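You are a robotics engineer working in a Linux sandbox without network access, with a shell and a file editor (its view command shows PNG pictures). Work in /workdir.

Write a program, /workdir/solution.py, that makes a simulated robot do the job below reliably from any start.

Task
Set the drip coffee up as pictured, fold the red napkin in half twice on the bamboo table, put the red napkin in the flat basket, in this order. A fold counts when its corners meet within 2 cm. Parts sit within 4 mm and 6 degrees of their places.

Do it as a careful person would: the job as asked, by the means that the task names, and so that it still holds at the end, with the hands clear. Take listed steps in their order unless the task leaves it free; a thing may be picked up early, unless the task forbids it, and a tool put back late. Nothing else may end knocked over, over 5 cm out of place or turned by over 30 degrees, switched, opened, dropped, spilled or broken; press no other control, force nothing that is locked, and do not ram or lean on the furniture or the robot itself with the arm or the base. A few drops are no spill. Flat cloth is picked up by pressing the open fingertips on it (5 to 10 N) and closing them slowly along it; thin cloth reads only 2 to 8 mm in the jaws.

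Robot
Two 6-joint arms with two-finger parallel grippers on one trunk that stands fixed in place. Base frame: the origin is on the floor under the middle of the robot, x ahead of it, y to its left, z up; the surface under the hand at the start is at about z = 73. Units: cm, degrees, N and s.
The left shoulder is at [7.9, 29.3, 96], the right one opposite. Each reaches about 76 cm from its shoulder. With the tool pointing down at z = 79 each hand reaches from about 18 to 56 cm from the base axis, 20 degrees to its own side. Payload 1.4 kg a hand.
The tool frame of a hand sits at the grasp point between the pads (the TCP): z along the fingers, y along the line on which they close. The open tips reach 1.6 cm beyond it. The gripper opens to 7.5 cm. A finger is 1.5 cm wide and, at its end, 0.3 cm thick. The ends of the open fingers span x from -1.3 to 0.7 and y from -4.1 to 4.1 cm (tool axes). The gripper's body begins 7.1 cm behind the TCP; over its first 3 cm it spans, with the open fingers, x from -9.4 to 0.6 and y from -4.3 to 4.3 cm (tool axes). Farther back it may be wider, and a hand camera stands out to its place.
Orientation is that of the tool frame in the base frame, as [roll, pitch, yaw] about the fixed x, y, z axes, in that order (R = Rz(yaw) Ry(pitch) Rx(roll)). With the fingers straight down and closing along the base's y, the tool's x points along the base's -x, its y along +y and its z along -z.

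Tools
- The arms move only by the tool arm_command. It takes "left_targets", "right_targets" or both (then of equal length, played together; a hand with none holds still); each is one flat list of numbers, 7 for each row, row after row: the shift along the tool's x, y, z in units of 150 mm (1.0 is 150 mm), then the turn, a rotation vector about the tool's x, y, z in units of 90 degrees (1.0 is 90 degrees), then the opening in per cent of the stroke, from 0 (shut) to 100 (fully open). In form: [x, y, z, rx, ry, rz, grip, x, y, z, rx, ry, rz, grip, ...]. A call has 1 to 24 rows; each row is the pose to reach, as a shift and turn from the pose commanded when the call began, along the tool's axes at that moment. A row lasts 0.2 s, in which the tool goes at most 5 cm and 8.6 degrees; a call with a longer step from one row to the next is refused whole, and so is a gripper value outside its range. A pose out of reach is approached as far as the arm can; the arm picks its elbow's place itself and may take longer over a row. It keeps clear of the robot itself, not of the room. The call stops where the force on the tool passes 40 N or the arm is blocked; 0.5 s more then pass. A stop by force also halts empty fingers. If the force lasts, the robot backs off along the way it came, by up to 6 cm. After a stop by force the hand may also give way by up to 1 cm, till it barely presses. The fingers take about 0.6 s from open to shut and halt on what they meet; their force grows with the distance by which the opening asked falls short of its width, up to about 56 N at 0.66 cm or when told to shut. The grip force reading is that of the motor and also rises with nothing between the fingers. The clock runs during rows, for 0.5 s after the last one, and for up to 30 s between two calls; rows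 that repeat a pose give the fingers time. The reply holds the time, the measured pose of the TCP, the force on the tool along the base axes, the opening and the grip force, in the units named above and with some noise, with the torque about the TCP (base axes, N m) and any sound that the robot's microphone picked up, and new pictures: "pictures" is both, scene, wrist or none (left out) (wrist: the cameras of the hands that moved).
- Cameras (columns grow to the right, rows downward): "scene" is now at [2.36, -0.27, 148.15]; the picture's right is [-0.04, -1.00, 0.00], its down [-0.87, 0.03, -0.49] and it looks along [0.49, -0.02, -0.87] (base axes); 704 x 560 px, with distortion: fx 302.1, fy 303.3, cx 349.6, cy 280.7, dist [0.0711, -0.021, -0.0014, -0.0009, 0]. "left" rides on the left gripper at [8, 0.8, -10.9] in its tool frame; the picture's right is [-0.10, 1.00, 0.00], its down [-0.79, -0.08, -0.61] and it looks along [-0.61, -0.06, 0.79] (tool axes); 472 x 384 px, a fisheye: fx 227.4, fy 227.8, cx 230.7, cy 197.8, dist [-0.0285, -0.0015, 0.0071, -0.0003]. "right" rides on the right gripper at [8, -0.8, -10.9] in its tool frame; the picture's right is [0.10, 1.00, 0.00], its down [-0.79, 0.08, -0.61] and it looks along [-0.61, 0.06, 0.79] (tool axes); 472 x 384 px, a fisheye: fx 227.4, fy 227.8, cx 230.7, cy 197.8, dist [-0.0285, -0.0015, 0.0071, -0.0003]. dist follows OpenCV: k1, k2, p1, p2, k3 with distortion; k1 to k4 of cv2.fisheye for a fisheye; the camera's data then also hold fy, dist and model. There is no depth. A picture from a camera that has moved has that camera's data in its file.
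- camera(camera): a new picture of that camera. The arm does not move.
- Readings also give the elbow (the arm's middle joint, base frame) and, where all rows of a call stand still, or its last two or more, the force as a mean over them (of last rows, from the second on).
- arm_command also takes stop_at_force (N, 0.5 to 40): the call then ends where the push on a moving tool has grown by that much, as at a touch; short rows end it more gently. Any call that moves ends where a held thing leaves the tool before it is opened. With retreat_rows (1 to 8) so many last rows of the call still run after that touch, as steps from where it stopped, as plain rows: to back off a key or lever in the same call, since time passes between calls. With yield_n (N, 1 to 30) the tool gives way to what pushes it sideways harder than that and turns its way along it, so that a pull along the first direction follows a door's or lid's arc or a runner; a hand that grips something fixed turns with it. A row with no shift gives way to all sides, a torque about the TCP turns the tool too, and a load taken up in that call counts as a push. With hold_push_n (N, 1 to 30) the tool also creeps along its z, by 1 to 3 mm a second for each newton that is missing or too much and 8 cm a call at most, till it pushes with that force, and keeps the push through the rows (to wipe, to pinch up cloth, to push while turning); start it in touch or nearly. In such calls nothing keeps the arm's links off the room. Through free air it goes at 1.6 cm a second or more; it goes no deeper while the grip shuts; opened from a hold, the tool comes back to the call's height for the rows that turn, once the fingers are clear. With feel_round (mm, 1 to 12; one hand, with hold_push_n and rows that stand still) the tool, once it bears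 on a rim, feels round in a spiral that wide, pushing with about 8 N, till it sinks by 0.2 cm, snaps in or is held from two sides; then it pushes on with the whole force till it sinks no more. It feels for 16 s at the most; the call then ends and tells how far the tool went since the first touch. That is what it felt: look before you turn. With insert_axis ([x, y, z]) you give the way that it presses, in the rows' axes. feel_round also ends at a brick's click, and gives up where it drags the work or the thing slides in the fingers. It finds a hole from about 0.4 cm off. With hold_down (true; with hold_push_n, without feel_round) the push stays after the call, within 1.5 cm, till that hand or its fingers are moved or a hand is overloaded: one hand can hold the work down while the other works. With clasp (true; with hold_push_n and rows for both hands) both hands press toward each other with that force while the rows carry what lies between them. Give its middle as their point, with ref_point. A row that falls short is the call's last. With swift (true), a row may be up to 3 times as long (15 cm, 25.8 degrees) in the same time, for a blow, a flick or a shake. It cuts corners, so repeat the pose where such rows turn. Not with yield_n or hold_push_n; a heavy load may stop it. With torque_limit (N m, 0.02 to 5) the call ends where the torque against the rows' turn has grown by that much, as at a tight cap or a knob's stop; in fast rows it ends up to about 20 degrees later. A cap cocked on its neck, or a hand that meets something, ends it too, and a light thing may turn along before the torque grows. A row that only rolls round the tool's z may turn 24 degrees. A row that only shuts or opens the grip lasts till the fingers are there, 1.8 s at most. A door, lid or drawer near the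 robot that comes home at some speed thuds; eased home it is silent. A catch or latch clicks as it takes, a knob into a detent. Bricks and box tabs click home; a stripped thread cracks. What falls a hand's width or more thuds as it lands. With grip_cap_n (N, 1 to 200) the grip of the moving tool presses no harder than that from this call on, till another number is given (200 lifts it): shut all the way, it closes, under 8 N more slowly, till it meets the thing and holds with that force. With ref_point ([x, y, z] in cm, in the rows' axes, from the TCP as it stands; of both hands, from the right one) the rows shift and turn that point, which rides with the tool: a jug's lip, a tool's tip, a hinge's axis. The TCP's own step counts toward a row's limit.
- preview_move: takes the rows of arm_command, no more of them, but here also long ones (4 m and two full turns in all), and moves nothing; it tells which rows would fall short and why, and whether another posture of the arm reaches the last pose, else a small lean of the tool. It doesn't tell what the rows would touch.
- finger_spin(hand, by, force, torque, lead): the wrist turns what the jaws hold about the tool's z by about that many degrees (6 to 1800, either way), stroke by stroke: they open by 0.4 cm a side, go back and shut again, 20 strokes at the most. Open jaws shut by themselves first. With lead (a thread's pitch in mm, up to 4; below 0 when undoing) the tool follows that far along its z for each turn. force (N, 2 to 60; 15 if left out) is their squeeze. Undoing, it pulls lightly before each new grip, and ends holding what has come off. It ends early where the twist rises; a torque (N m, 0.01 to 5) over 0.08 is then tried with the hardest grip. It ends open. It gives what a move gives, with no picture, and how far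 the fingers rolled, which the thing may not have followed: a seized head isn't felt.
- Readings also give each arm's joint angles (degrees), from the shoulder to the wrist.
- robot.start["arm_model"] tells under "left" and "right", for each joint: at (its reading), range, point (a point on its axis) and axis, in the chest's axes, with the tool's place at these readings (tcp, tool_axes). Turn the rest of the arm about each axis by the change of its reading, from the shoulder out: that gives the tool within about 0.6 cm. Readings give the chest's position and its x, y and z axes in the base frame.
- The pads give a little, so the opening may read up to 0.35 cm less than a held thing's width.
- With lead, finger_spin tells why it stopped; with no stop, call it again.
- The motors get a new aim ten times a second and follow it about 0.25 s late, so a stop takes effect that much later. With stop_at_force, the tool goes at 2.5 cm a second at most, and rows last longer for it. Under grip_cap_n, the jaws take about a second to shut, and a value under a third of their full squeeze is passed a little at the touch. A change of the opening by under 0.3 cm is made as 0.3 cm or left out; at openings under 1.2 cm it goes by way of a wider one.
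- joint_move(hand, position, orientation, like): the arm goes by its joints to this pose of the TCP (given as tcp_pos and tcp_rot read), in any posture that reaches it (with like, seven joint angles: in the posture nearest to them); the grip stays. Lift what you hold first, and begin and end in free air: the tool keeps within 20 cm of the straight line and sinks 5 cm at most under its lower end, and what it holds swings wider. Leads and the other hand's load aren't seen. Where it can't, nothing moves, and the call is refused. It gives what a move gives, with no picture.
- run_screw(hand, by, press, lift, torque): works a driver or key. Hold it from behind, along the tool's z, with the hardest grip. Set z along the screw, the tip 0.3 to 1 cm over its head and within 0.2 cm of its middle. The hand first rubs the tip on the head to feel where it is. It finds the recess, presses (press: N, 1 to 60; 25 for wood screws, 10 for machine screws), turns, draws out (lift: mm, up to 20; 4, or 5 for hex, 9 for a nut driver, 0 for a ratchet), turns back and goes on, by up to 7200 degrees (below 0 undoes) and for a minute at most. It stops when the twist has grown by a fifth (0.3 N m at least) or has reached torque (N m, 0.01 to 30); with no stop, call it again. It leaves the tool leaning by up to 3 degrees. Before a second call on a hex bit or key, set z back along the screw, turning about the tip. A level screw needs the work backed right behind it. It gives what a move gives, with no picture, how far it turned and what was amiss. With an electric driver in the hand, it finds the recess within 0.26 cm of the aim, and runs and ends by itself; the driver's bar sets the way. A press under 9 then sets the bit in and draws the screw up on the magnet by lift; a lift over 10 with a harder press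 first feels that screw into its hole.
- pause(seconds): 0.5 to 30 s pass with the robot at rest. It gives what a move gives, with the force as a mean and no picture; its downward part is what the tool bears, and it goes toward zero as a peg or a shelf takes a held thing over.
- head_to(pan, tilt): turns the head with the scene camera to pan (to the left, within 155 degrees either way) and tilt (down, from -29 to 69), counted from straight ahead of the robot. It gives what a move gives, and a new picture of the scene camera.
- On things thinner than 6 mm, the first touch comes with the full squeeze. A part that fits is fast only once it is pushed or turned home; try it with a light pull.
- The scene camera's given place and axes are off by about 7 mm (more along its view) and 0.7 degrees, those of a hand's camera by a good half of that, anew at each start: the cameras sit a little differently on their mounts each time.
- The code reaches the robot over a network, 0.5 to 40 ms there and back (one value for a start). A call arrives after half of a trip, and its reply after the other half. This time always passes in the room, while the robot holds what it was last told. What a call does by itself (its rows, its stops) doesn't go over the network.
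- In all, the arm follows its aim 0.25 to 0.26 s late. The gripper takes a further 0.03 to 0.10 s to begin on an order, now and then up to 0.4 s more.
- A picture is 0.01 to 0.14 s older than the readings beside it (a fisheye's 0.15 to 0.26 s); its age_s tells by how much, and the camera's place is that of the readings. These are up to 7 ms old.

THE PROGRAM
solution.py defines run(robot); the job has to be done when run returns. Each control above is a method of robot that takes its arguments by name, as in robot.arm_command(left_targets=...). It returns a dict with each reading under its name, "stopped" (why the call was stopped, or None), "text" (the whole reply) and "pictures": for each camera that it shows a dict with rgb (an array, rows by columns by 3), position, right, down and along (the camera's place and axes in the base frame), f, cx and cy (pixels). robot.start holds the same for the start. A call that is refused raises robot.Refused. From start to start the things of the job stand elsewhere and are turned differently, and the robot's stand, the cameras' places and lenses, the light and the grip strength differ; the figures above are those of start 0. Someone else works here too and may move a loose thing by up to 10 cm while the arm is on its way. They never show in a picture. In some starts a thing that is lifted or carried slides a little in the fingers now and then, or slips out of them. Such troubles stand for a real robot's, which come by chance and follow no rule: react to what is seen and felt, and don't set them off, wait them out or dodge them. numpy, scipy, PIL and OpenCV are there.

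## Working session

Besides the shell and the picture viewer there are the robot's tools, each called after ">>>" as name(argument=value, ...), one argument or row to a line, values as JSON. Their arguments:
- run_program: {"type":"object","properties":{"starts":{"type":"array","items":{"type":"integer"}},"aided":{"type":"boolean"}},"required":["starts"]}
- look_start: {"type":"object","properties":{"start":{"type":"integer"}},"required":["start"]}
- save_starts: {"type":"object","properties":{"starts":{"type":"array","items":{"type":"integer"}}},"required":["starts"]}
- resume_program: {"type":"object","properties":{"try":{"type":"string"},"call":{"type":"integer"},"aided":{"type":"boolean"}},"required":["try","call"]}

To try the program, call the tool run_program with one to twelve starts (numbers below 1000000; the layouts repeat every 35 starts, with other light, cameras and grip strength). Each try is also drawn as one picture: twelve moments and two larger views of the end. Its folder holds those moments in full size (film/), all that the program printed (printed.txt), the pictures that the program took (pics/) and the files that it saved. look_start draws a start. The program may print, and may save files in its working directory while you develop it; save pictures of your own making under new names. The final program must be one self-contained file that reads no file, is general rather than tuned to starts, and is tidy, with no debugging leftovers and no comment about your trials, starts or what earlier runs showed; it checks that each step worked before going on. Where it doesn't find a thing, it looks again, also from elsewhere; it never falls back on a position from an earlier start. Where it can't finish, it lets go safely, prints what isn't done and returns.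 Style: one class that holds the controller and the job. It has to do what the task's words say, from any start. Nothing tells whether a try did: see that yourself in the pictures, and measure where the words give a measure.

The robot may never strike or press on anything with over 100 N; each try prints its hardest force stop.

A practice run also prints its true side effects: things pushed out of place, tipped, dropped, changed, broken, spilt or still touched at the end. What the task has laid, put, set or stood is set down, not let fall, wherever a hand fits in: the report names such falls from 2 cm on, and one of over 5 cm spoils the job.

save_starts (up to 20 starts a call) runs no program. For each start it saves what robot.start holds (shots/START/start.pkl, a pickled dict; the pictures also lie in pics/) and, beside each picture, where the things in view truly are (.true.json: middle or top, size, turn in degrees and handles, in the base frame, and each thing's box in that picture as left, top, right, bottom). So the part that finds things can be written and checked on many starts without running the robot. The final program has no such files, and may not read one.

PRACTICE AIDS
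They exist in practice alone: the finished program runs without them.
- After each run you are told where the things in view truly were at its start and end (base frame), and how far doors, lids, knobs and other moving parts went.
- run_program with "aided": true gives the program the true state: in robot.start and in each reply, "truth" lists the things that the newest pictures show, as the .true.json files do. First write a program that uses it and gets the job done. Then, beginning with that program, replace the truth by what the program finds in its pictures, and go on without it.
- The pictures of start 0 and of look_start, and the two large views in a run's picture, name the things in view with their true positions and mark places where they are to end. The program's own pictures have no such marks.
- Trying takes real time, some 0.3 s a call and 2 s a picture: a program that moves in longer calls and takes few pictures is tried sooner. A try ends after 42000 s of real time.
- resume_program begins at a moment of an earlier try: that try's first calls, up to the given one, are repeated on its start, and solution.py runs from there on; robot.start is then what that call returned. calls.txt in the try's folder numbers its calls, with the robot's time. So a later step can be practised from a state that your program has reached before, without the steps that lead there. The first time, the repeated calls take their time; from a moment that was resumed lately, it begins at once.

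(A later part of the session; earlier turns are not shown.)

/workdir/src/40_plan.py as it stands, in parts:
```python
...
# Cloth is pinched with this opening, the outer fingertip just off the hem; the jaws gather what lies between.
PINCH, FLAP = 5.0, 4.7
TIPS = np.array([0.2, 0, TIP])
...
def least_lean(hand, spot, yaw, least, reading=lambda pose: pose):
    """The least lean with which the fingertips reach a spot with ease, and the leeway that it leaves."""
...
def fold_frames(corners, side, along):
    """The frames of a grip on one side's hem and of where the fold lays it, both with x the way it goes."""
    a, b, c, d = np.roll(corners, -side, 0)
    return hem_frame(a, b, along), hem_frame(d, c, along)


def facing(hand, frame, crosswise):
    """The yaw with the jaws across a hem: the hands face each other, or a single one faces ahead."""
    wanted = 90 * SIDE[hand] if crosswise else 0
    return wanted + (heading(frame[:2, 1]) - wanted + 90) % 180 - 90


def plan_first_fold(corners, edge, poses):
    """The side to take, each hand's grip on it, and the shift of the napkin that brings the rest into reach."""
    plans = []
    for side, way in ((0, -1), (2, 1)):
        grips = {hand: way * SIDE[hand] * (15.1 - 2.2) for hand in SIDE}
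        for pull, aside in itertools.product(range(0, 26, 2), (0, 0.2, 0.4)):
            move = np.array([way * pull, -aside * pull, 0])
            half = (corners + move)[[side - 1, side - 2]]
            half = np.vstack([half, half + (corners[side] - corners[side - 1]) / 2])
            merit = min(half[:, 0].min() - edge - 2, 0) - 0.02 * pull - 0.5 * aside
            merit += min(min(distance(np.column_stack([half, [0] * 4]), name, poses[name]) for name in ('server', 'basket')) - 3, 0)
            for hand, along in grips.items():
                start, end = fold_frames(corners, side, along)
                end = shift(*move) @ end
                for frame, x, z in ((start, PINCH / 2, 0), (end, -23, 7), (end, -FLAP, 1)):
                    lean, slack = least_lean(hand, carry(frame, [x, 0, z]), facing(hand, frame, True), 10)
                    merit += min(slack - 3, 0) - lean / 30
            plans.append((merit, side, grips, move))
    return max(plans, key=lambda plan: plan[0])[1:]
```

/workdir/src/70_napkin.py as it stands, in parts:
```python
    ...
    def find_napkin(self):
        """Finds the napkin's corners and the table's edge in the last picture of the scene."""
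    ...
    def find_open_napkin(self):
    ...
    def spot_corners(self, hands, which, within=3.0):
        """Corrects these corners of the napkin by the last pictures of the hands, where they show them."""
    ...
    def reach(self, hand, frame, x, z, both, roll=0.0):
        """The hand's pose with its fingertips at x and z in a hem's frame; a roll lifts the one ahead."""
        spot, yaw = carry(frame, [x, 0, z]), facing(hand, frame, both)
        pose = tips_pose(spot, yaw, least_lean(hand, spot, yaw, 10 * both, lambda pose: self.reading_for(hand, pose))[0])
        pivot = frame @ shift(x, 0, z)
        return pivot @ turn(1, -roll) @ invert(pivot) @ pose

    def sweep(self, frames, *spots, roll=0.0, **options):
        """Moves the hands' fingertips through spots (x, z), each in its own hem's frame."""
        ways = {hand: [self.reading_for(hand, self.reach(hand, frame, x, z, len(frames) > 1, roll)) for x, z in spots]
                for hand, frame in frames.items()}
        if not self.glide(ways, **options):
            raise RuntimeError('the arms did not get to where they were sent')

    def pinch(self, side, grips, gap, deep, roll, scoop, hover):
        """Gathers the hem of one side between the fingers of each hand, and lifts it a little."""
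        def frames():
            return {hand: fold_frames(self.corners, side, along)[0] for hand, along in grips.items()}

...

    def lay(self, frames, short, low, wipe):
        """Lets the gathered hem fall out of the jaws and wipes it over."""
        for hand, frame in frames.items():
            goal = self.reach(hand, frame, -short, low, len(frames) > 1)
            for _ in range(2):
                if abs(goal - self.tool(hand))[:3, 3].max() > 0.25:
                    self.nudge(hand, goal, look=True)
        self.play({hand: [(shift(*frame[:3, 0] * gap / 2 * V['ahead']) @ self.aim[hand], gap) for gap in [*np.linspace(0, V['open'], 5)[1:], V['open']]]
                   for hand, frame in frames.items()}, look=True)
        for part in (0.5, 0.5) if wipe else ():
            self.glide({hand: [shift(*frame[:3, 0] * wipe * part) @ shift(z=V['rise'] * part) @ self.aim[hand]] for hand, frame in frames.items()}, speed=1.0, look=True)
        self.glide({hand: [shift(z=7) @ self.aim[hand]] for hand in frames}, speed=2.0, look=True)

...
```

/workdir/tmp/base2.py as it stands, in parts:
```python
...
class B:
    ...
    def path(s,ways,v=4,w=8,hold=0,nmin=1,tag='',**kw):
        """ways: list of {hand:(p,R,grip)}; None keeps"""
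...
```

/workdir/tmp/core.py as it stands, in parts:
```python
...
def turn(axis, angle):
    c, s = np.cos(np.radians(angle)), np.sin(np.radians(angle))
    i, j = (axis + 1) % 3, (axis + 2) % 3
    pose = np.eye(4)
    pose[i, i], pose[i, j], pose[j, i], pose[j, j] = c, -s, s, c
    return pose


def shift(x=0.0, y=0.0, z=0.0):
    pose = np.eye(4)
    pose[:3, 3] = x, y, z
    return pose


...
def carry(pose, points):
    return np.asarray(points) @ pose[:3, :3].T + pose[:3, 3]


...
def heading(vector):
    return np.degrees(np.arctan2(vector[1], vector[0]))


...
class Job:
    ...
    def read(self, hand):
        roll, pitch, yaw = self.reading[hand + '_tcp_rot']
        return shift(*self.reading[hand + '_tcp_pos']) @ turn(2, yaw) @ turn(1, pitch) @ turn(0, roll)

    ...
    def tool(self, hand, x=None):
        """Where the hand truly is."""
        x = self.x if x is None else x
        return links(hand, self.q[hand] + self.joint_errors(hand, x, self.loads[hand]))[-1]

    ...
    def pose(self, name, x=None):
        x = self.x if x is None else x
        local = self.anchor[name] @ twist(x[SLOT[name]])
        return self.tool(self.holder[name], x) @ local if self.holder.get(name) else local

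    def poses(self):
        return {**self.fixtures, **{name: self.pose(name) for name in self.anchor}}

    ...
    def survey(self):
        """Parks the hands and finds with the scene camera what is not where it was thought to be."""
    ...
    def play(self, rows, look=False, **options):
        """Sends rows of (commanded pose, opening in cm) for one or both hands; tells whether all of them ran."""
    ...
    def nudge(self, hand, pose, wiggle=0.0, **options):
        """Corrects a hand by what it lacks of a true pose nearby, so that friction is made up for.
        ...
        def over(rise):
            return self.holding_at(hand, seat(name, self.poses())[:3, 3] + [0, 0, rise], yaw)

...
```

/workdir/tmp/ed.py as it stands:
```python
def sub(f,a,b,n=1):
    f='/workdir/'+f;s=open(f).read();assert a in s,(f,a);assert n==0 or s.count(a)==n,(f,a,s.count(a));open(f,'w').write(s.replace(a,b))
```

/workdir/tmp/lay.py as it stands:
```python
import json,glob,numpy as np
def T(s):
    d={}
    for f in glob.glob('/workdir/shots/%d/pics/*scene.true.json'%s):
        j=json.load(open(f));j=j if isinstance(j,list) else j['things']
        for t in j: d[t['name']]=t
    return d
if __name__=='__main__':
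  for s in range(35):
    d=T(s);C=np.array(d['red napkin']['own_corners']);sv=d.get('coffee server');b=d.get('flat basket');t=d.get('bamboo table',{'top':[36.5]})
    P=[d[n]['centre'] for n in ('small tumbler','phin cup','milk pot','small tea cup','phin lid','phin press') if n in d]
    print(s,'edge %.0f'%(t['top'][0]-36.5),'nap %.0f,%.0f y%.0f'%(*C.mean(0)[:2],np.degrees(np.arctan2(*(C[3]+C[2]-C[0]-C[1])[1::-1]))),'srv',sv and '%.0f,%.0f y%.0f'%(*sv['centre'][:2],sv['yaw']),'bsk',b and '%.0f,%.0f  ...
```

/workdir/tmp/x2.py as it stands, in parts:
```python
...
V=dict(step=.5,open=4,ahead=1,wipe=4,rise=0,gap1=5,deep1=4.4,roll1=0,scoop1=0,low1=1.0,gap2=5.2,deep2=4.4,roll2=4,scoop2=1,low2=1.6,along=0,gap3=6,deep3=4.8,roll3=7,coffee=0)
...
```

```bash
cd /workdir; python3 - <<'E'
import sys;sys.path.insert(0,'tmp')
from ed import sub
f='src/70_napkin.py'
s=open(f).read()
s=s[:s.index('    def lay(self')]+'''    def lay(self, frames, short, low, wipe, opening, ahead):
        """Lets the gathered hem fall out of the jaws and wipes it over."""
        both = len(frames) > 1
        for hand, frame in frames.items():
            goal = self.reach(hand, frame, -short, low, both)
            for _ in range(2):
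                if abs(goal - self.tool(hand))[:3, 3].max() > 0.25:
                    self.nudge(hand, goal, look=True)
        self.play({hand: [(shift(*frame[:3, 0] * gap / 2 * ahead) @ self.aim[hand], gap) for gap in [*np.linspace(0, opening, 5)[1:], opening]]
                   for hand, frame in frames.items()}, look=True)
        x = opening / 2 * ahead - short
        for part in (0.5, 1) if wipe else ():
            self.sweep(frames, (x + wipe * part, low + V['rise'] * part - 0.3), speed=1.0, look=True)
        self.sweep(frames, (x + wipe, low + 7), speed=2.0, look=True)

    def fold(self, side, grips, move, layers):
        def ends():
            return {hand: fold_frames(self.corners, side, along + V['skew%d' % layers])[1] for hand, along in grips.items()}

        deep, low = V['deep%d' % layers], V['low%d' % layers]
        short, radius = deep + V['short%d' % layers], 14.5 - deep
        self.pinch(side, grips, V['gap%d' % layers], deep, V['roll%d' % layers], V['scoop%d' % layers], 0.6 + 0.5 * layers)
        if move is not None:
            self.corners = self.corners + move
            self.sweep(ends(), (deep - 28.2, 6), speed=1.5, look=True)
            self.spot_corners(grips, (side + 2, side + 3), 7)
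        for way in ([(-15 - 0.7 * radius, 0.75 * radius), (-15, radius)], [(-15 + 0.65 * radius, 0.7 * radius), (-short - 1, low + 1.6)]):
            self.sweep(ends(), *way, speed=1.5, look=True)
            self.spot_corners(grips, (side + 2, side + 3))
        self.sweep(ends(), (-short, low), speed=1.5, look=True)
        self.lay(ends(), short, low, V['wipe%d' % layers], V['open'], 1)

    def first_fold(self):
        self.survey()
        self.find_open_napkin()
        self.fold(*plan_first_fold(self.corners, self.edge, self.poses(), V['side']), 1)

    def second_fold(self):
        self.survey()
        self.find_napkin()
        self.fold(3, {'left': V['along']}, None, 2)

    def stow(self):
        self.survey()
        self.find_napkin()
        deep, along = V['deep3'], V['along3']
        self.pinch(1, {'right': along}, V['gap3'], deep, V['roll3'], 1, 2.5)
        start = fold_frames(self.corners, 1, along)[0]
        basket = self.pose('basket')
        basket = basket @ turn(2, -90 * round((heading(basket[:2, 0]) + 90) / 90))
        end = basket @ shift(7, -along * 0.8) @ turn(2, -4 * along)
        hang = 14 - deep + 0.5 * abs(along)
        self.sweep({'right': start}, (deep + 2, 7), (deep + 3, 23), speed=1.5, look=True)
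        self.sweep({'right': end}, (-hang - deep, 23), (-hang - deep, hang + 3), speed=2.0, look=True)
        self.sweep({'right': end}, (-hang - deep + 1, hang), (-deep - 0.4 * hang, 0.6 * hang), speed=1.5, look=True)
        self.sweep({'right': end}, (-deep - 0.5, 3.2), (1 - deep, 1.8), speed=1.5, look=True)
        self.lay({'right': end}, deep - 1, 1.8, 0, V['open3'], 0.7)
        self.survey()
'''
open(f,'w').write(s)
f='src/40_plan.py'
sub(f,'PINCH, FLAP = 5.0, 4.7','PINCH, FLAP = 6.5, 6.1')
sub(f,'def plan_first_fold(corners, edge, poses):','def plan_first_fold(corners, edge, poses, inset):')
sub(f,'(15.1 - 2.2)','(15.1 - inset)')
sub(f,'(end, -23, 7), (end, -FLAP, 1)):','(end, -22, 6), (end, 2, 1)):')
sub(f,'merit += min(slack - 3, 0) - lean / 30','merit += min(slack - 4, 0) - lean / 30')
sub(f,'least_lean(hand, carry(frame, [x, 0, z]), facing(hand, frame, True), 10)','least_lean(hand, carry(frame, [x, 0, z]), facing(hand, frame, True), round(5.5 * inset - 2))')
sub('src/70_napkin.py','10 * both',"round(5.5 * V['side'] - 2) * both")
x=open('tmp/x2.py').read()
import re
x=re.sub(r"V=dict\(.*\)\n","V=dict(step=.5,open=3,rise=0,side=2.2,gap1=6.5,deep1=6.1,roll1=1,scoop1=0,low1=1.0,short1=0,skew1=-.3,wipe1=5,gap2=6.8,deep2=6.1,roll2=3,scoop2=1,low2=1.7,short2=0,skew2=0,wipe2=5,along=0,gap3=6.5,deep3=5.2,roll3=6,along3=0,open3=5,coffee=0)\n",x,count=1)
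open('tmp/x2.py','w').write(x)
E
cat > tmp/vars.py <<'E'
VARS={146:{},163:dict(side=3.5,along=2.5,along3=-4.5,roll1=0),166:dict(gap1=5.8,deep1=6.1,along=-2.5,along3=-4.5,roll1=0),161:dict(side=4.5,open=5,along3=-2.5,rise=1),152:dict(gap1=7.5,deep1=7.5,wipe1=6,gap2=7.5,deep2=7,wipe2=6,along3=-3.5,roll1=0),173:dict(along=4.5,along3=-4.5,deep3=4.4,gap3=5.5,low1=1.3,low2=1.4)}
E
./build.sh dbg vars x2; cd tmp; cat > q.py <<'E'
from rp import *
from lay import T
import pickle
for s in (6,23,26,21,12,33):
    d=T(s);C=np.array(d['red napkin']['own_corners']);C[:,2]=73
    P={n:shift(*d[k]['centre'][:2],73)@turn(2,d[k]['yaw']) for n,k in (('server','coffee server'),('basket','flat basket'))}
    for ins in (2.2,4.5): print(s,plan_first_fold(C,d['bamboo table']['top'][0]-35.3,P,ins))
a,b=fold_frames(C,3,2.5);print(a[:2,3],heading(a[:2,0]),b[:2,3],C[:,:2]);a,b=fold_frames(C,1,-4.5);print(a[:2,3],heading(a[:2,0]));a,b=fold_frames(C,0,-1);print(b[:2,3],heading(a[:2,0]))
E
python3 q.py
```

```text
6 (0, {'left': 12.899999999999999, 'right': -12.899999999999999}, array([-10,   0,   0]))
6 (0, {'left': 10.6, 'right': -10.6}, array([-8,  0,  0]))
23 (0, {'left': 12.899999999999999, 'right': -12.899999999999999}, array([-14,   0,   0]))
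23 (0, {'left': 10.6, 'right': -10.6}, array([-12,   0,   0]))
26 (0, {'left': 12.899999999999999, 'right': -12.899999999999999}, array([-8,  0,  0]))
26 (2, {'left': -10.6, 'right': 10.6}, array([4, 0, 0]))
21 (0, {'left': 12.899999999999999, 'right': -12.899999999999999}, array([-14. ,  -2.8,   0. ]))
21 (0, {'left': 10.6, 'right': -10.6}, array([-14,   0,   0]))
12 (0, {'left': 12.899999999999999, 'right': -12.899999999999999}, array([-16,   0,   0]))
12 (0, {'left': 10.6, 'right': -10.6}, array([-14,   0,   0]))
33 (0, {'left': 12.899999999999999, 'right': -12.899999999999999}, array([-16,   0,   0]))
33 (0, {'left': 10.6, 'right': -10.6}, array([-14,   0,   0]))
[51.05 27.38] -92.6454482570006 [50.25 -2.82] [[33.4 28.2]
 [32.6 -2. ]
 [62.9 -3.4]
 [63.7 26.8]]
[52.25 -2.91] 87.35455174299946
[63.27 10.7 ] -1.517414125012138
```

```bash
cd /workdir; ls; wc -l src/*.py; cat src/70_napkin.py
```

```text
build.sh
pics
runs
shots
solution.py
src
start0
tmp
  141 src/10_geom.py
   77 src/20_shapes.py
  230 src/30_vision.py
   88 src/35_search.py
  206 src/40_plan.py
  333 src/50_class.py
  116 src/60_coffee.py
  141 src/70_napkin.py
   35 src/80_run.py
 1367 total

    # ------------------------------------------------------------ the napkin

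    def find_napkin(self):
        """Finds the napkin's corners and the table's edge in the last picture of the scene."""
        picture, eye = self.pictures['scene'], self.eye('scene')
        spots = cloth_spots(picture, eye)
        if len(spots) * PITCH ** 2 < 100:
            raise RuntimeError('not found: napkin')
        self.corners, frame = cloth_corners(spots)
        self.edge = table_edge(picture, eye, frame[1, 3])
        return spots

    def find_open_napkin(self):
        spots = self.find_napkin()
        for quarter in range(4):
            yaw = heading(self.corners[2:].sum(0) - self.corners[:2].sum(0)) + 90 * quarter
            self.put('napkin', shift(*spots[:, :2].mean(0), TABLE) @ turn(2, yaw), [0.5, 0.5, 0.02, 0.1, 0.1, 2])
            if self.see('scene', 'napkin'):
                self.corners = np.roll(carry(self.pose('napkin'), CORNERS), quarter, 0)
                return
        del self.anchor['napkin']

    def spot_corners(self, hands, which, within=3.0):
        """Corrects these corners of the napkin by the last pictures of the hands, where they show them."""
        for i in which:
            corner = self.corners[i % 4]
            diagonal = sum((corner - other) / norm(corner - other) for other in self.corners[[i % 4 - 1, i % 4 - 3]])
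            hand = min(hands, key=lambda hand: norm(self.eye(hand)[:3, 3] - corner))
            picture, eye = self.pictures[hand], self.eye(hand)
            spots = cloth_spots(picture, eye)
            spots = spots[norm(spots - corner, axis=1) < within + 1]
            if len(spots):
                best = spots[np.argmax(spots @ diagonal)]
                around = best + [0.7 * turn(2, angle)[:3, 0] for angle in range(0, 360, 45)]
                if norm(best - corner) < within and sample(picture['clear'], project(picture, carry(invert(eye), around))).min() > 0.9:
                    self.corners[i % 4] = best + 0.15 * diagonal

    def reach(self, hand, frame, x, z, both, roll=0.0):
        """The hand's pose with its fingertips at x and z in a hem's frame; a roll lifts the one ahead."""
        spot, yaw = carry(frame, [x, 0, z]), facing(hand, frame, both)
        pose = tips_pose(spot, yaw, least_lean(hand, spot, yaw, round(5.5 * V['side'] - 2) * both, lambda pose: self.reading_for(hand, pose))[0])
        pivot = frame @ shift(x, 0, z)
        return pivot @ turn(1, -roll) @ invert(pivot) @ pose

    def sweep(self, frames, *spots, roll=0.0, **options):
        """Moves the hands' fingertips through spots (x, z), each in its own hem's frame."""
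        ways = {hand: [self.reading_for(hand, self.reach(hand, frame, x, z, len(frames) > 1, roll)) for x, z in spots]
                for hand, frame in frames.items()}
        if not self.glide(ways, **options):
            raise RuntimeError('the arms did not get to where they were sent')

    def pinch(self, side, grips, gap, deep, roll, scoop, hover):
        """Gathers the hem of one side between the fingers of each hand, and lifts it a little."""
        def frames():
            return {hand: fold_frames(self.corners, side, along)[0] for hand, along in grips.items()}

        both, middle = len(grips) > 1, deep - gap / 2
        for hand in grips:
            self.travel(hand, self.reach(hand, frames()[hand], middle, 11, both, roll), gap=gap, look=True)
        for height in (hover + 3.5, hover):
            self.spot_corners(grips, (side, side + 1))
            self.sweep(frames(), (middle, height), roll=roll, speed=2.0, look=True)
        self.anchor.pop('napkin', None)
        self.spot_corners(grips, (side, side + 1), 1.0)
        for hand, frame in frames().items():
            goal = self.reach(hand, frame, middle, hover - 0.4, both, roll)
            if norm((goal - self.tool(hand))[:2, 3]) > 0.25:
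                self.nudge(hand, goal)
        self.play({hand: [(self.aim[hand], gap)] * 6 for hand in grips}, hold_push_n=7, grip_cap_n=200)
        self.pinched = {hand: carry(invert(frame) @ self.tool(hand), TIPS) for hand, frame in frames().items()}
        for _ in range(4):
            gaps = {hand: self.reading[hand + '_finger_gap'] for hand in grips}
            shares = [*np.linspace(0, 1, int(max(gaps.values()) / V['step']) + 2)[1:], 1]
            if self.play({hand: [(shift(*frame[:3, 0] * share * gaps[hand] / 2 * scoop) @ self.aim[hand], gaps[hand] * (1 - share))
                                 for share in shares] for hand, frame in frames().items()}, look=True, hold_push_n=7):
                break
        self.glide({hand: [shift(z=5) @ self.aim[hand]] for hand in grips}, gap=0, speed=1.2, look=True)
        for hand in grips:
            self.settle(hand)
        if min(self.reading[hand + '_finger_gap'] for hand in grips) < 0.09:
            raise RuntimeError('the fingers did not catch the napkin')

    def lay(self, frames, short, low, wipe, opening, ahead):
        """Lets the gathered hem fall out of the jaws and wipes it over."""
        both = len(frames) > 1
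        for hand, frame in frames.items():
            goal = self.reach(hand, frame, -short, low, both)
            for _ in range(2):
                if abs(goal - self.tool(hand))[:3, 3].max() > 0.25:
                    self.nudge(hand, goal, look=True)
        self.play({hand: [(shift(*frame[:3, 0] * gap / 2 * ahead) @ self.aim[hand], gap) for gap in [*np.linspace(0, opening, 5)[1:], opening]]
                   for hand, frame in frames.items()}, look=True)
        x = opening / 2 * ahead - short
        for part in (0.5, 1) if wipe else ():
            self.sweep(frames, (x + wipe * part, low + V['rise'] * part - 0.3), speed=1.0, look=True)
        self.sweep(frames, (x + wipe, low + 7), speed=2.0, look=True)

    def fold(self, side, grips, move, layers):
        def ends():
            return {hand: fold_frames(self.corners, side, along + V['skew%d' % layers])[1] for hand, along in grips.items()}

        deep, low = V['deep%d' % layers], V['low%d' % layers]
        short, radius = deep + V['short%d' % layers], 14.5 - deep
        self.pinch(side, grips, V['gap%d' % layers], deep, V['roll%d' % layers], V['scoop%d' % layers], 0.6 + 0.5 * layers)
        if move is not None:
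            self.corners = self.corners + move
            self.sweep(ends(), (deep - 28.2, 6), speed=1.5, look=True)
            self.spot_corners(grips, (side + 2, side + 3), 7)
        for way in ([(-15 - 0.7 * radius, 0.75 * radius), (-15, radius)], [(-15 + 0.65 * radius, 0.7 * radius), (-short - 1, low + 1.6)]):
            self.sweep(ends(), *way, speed=1.5, look=True)
            self.spot_corners(grips, (side + 2, side + 3))
        self.sweep(ends(), (-short, low), speed=1.5, look=True)
        self.lay(ends(), short, low, V['wipe%d' % layers], V['open'], 1)

    def first_fold(self):
        self.survey()
        self.find_open_napkin()
        self.fold(*plan_first_fold(self.corners, self.edge, self.poses(), V['side']), 1)

    def second_fold(self):
        self.survey()
        self.find_napkin()
        self.fold(3, {'left': V['along']}, None, 2)

    def stow(self):
        self.survey()
        self.find_napkin()
        deep, along = V['deep3'], V['along3']
        self.pinch(1, {'right': along}, V['gap3'], deep, V['roll3'], 1, 2.5)
        start = fold_frames(self.corners, 1, along)[0]
        basket = self.pose('basket')
        basket = basket @ turn(2, -90 * round((heading(basket[:2, 0]) + 90) / 90))
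        end = basket @ shift(7, -along * 0.8) @ turn(2, -4 * along)
        hang = 14 - deep + 0.5 * abs(along)
        self.sweep({'right': start}, (deep + 2, 7), (deep + 3, 23), speed=1.5, look=True)
        self.sweep({'right': end}, (-hang - deep, 23), (-hang - deep, hang + 3), speed=2.0, look=True)
        self.sweep({'right': end}, (-hang - deep + 1, hang), (-deep - 0.4 * hang, 0.6 * hang), speed=1.5, look=True)
        self.sweep({'right': end}, (-deep - 0.5, 3.2), (1 - deep, 1.8), speed=1.5, look=True)
        self.lay({'right': end}, deep - 1, 1.8, 0, V['open3'], 0.7)
        self.survey()
```

```bash
cd /workdir; cat tmp/x2.py; cat tmp/vars.py; cat tmp/dbg.py; cat src/80_run.py
```

```text
import os
K=os.getcwd().split('start')[-1]
V=dict(step=.5,open=3,rise=0,side=2.2,gap1=6.5,deep1=6.1,roll1=1,scoop1=0,low1=1.0,short1=0,skew1=-.3,wipe1=5,gap2=6.8,deep2=6.1,roll2=3,scoop2=1,low2=1.7,short2=0,skew2=0,wipe2=5,along=0,gap3=6.5,deep3=5.2,roll3=6,along3=0,open3=5,coffee=0)
V.update(VARS.get(int(K.split('_')[0]),{}))
def tc(s):
    C=np.array(s.truth['red napkin']['own_corners']);return C
_obs=Dbg.observe
def obs(s,c,p):
    r=_obs(s,c,p)
    if 'red napkin' in s.truth and hasattr(s,'corners'):
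        C=tc(s);s.P('    NAP',s.nobs-1,c[0],'0>3',C[0]-C[3],'1>2',C[1]-C[2],'3>2',C[3]-C[2],'0>1',C[0]-C[1],'FR',C[2],'FL',C[3],s.truth['red napkin'].get('lies_open'))
    return r
Dbg.observe=obs
def wrap(name):
    f=getattr(Job,name)
    def g(s,*a,**k):
        r=f(s,*a,**k)
        if name=='spot_corners': s.P('    corners',s.corners[:,:2].ravel())
        else: s.P('==',name,'done',getattr(s,'pinched',''))
        return r
    setattr(Dbg,name,g)
for n in ('spot_corners','pinch','lay'): wrap(n)
def exp(s):
    s.P(V)
    if s.reading['clock']<1:
        for hand in SIDE: s.see_fingers(hand, s.robot.start['pictures'][hand])
        s.attempt(s.survey);s.fixtures['card'] = shift(*s.pose('server')[:3, 3]) @ CARD
    if s.reading['clock']<100 and V['coffee']:
        for name in STACKING: s.attempt(s.place, name)
        for hand in SIDE: s.park(hand)
        s.P('COFFEE DONE at call',s.n);pickle.dump(s.state(),open('coffee.pkl','wb'))
    s.first_fold();s.second_fold();s.stow()
Dbg.run=exp
_init=Dbg.__init__
def init(s,robot):
    if robot.start['clock']<1: return _init(s,robot)
    import glob
    s.f = open('out.txt', 'w'); s.pk = open('log.pkl', 'wb');s.robot=robot;s.pictures={}
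    d=sorted(glob.glob('/workdir/runs/*_start%s/coffee.pkl'%K.split('_')[0]))[-1];st=pickle.load(open(d,'rb'));s.__dict__.update(st);s.nobs=0;s.t0=time.time()
    k=len(BLOCKS)*6-len(s.x);s.x=np.pad(s.x,(0,k));s.spread=np.pad(s.spread,(0,k));s.note(robot.start);s.n=0
    for h in SIDE: s.aim[h]=s.read(h);s.gap[h]=s.reading[h+'_finger_gap'];s.adrift.add(h)
Dbg.__init__=init
VARS={146:{},163:dict(side=3.5,along=2.5,along3=-4.5,roll1=0),166:dict(gap1=5.8,deep1=6.1,along=-2.5,along3=-4.5,roll1=0),161:dict(side=4.5,open=5,along3=-2.5,rise=1),152:dict(gap1=7.5,deep1=7.5,wipe1=6,gap2=7.5,deep2=7,wipe2=6,along3=-3.5,roll1=0),173:dict(along=4.5,along3=-4.5,deep3=4.4,gap3=5.5,low1=1.3,low2=1.4)}


# ======== DEBUG WRAPPER (development only)
import pickle, time, sys, traceback, copy
np.set_printoptions(precision=2, suppress=True, linewidth=220)
NM = {'server': 'coffee server', 'basket': 'flat basket', 'phin': 'phin cup', 'tea': 'small tea cup', 'pot': 'milk pot', 'lid': 'phin lid', 'press': 'phin press', 'tumbler': 'small tumbler'}
_fit = fit_edges
SHARES = []
def fit_edges(*a):
    r = _fit(*a); SHARES.append(r[1]); return r
class Dbg(Job):
    def __init__(s, robot):
        s.f = open('out.txt', 'w'); s.pk = open('log.pkl', 'wb'); s.truth = {}; s.n = 0; s.nobs = 0; s.t0 = time.time()
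        Job.__init__(s, robot); s.take_truth(robot.start)
    def P(s, *a): print(*a, file=s.f, flush=True)
    def take_truth(s, r):
        for t in r.get('truth') or []: s.truth[t['name']] = t
    def where(s): return '>'.join(f.name for f in traceback.extract_stack() if f.name in Job.__dict__ and f.name not in ('run', 'note', 'play', 'glide', 'attempt', 'place', 'step', 'observe', 'go'))[-40:]
    def state(s): return copy.deepcopy({k: v for k, v in s.__dict__.items() if k not in ('robot', 'f', 'pk', 'pictures', 'reading')} | {'reading': {k: v for k, v in s.reading.items() if k not in ('pictures', 'text')}})
    def note(s, r):
        s.n += 1; s.take_truth(r); Job.note(s, r)
    def play(s, rows, look=False, **o):
        try: return Job.play(s, rows, look, **o)
        finally: s.report(rows)
    def report(s, rows):
        r = s.reading
        for h in rows:
            s.P('#%d t%.0f w%.0f' % (s.n, r['clock'], time.time() - s.t0), s.where(), h[0], len(rows[h]), s.tool(h)[:3, 3], 'lag', (s.read(h) - s.aim[h])[:3, 3], 'F', r[h + '_force'], 'gap', r[h + '_finger_gap'], r[h + '_finger_force'], (r['stopped'] or ''.join(str(v) for k, v in r.items() if 'out of reach' in k))[:90])
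    def see(s, c, name):
        k = len(SHARES); r = Job.see(s, c, name)
        if SHARES[k:]: s.line += ' %s%s%s' % (name[:3], {True: ':', False: '!', None: '?'}[r], '/'.join('%d' % (100 * v) for v in SHARES[k:]))
        return r
    def observe(s, c, p):
        pickle.dump(dict(i=s.nobs, n=s.n, where=s.where(), cam=c, pic={k: v for k, v in p.items() if k != 'rgb'}, png=cv2.imencode('.png', p['rgb'])[1], state=s.state()), s.pk); s.pk.flush()
        s.line = ''; r = Job.observe(s, c, p); extra = ''
        for name in STACKING:
            if name in s.anchor and name not in s.placed and all(n in s.anchor for n in supports(name)):
                d = s.pose(name)[:3, 3] - seat(name, s.poses())[:3, 3]; extra = ' | %s off %s tilt %.1f' % (name, d, s.off_seat(name)[2])
                sup = STACKING[name][0]
                if NM[name] in s.truth and NM[sup] in s.truth:
                    def mid(n): return carry(s.pose(n), [0, 0, {'server': .95}.get(n) or max(b[2] for b in BODIES[n]) / 2])
                    extra += ' ERR %s ttilt %s' % (mid(name) - mid(sup) - np.subtract(s.truth[NM[name]]['centre'], s.truth[NM[sup]]['centre']), s.truth[NM[name]].get('tilt'))
                break
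        s.P('  obs%d' % s.nobs, c[0], s.line, extra); s.nobs += 1
        return r
def run(robot):
    j = Dbg(robot); import builtins
    def pr(*a, **k):
        if 'file' not in k: j.P('>>', *a)
        else: builtins.print(*a, **k)
    globals()['print'] = pr
    try: j.run()
    except Exception:
        j.P(traceback.format_exc()); print(traceback.format_exc()[-100:])
    j.P('END', j.n, time.process_time())

    def recover(self):
        """Lets go safely, takes the hands away and looks at everything again."""
        for hand in SIDE:
            if self.load(hand):
                self.put_back(hand)
            elif self.gap[hand] == 0:
                self.fingers(hand, min(self.reading[hand + '_finger_gap'] + 1.5, STROKE))
        self.survey()

    def attempt(self, step, *arguments):
        """Does a step of the job, trying again after troubles."""
        for tries in range(6):
            try:
                if tries:
                    self.recover()
                return step(*arguments)
            except RuntimeError as trouble:
                print(trouble)
                last = trouble
        raise last

    def run(self):
        for hand in SIDE:
            self.see_fingers(hand, self.robot.start['pictures'][hand])
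        self.attempt(self.survey)
        self.fixtures['card'] = shift(*self.pose('server')[:3, 3]) @ CARD
        for name in STACKING:
            self.attempt(self.place, name)
        for hand in SIDE:
            self.park(hand)


def run(robot):
    Job(robot).run()
```

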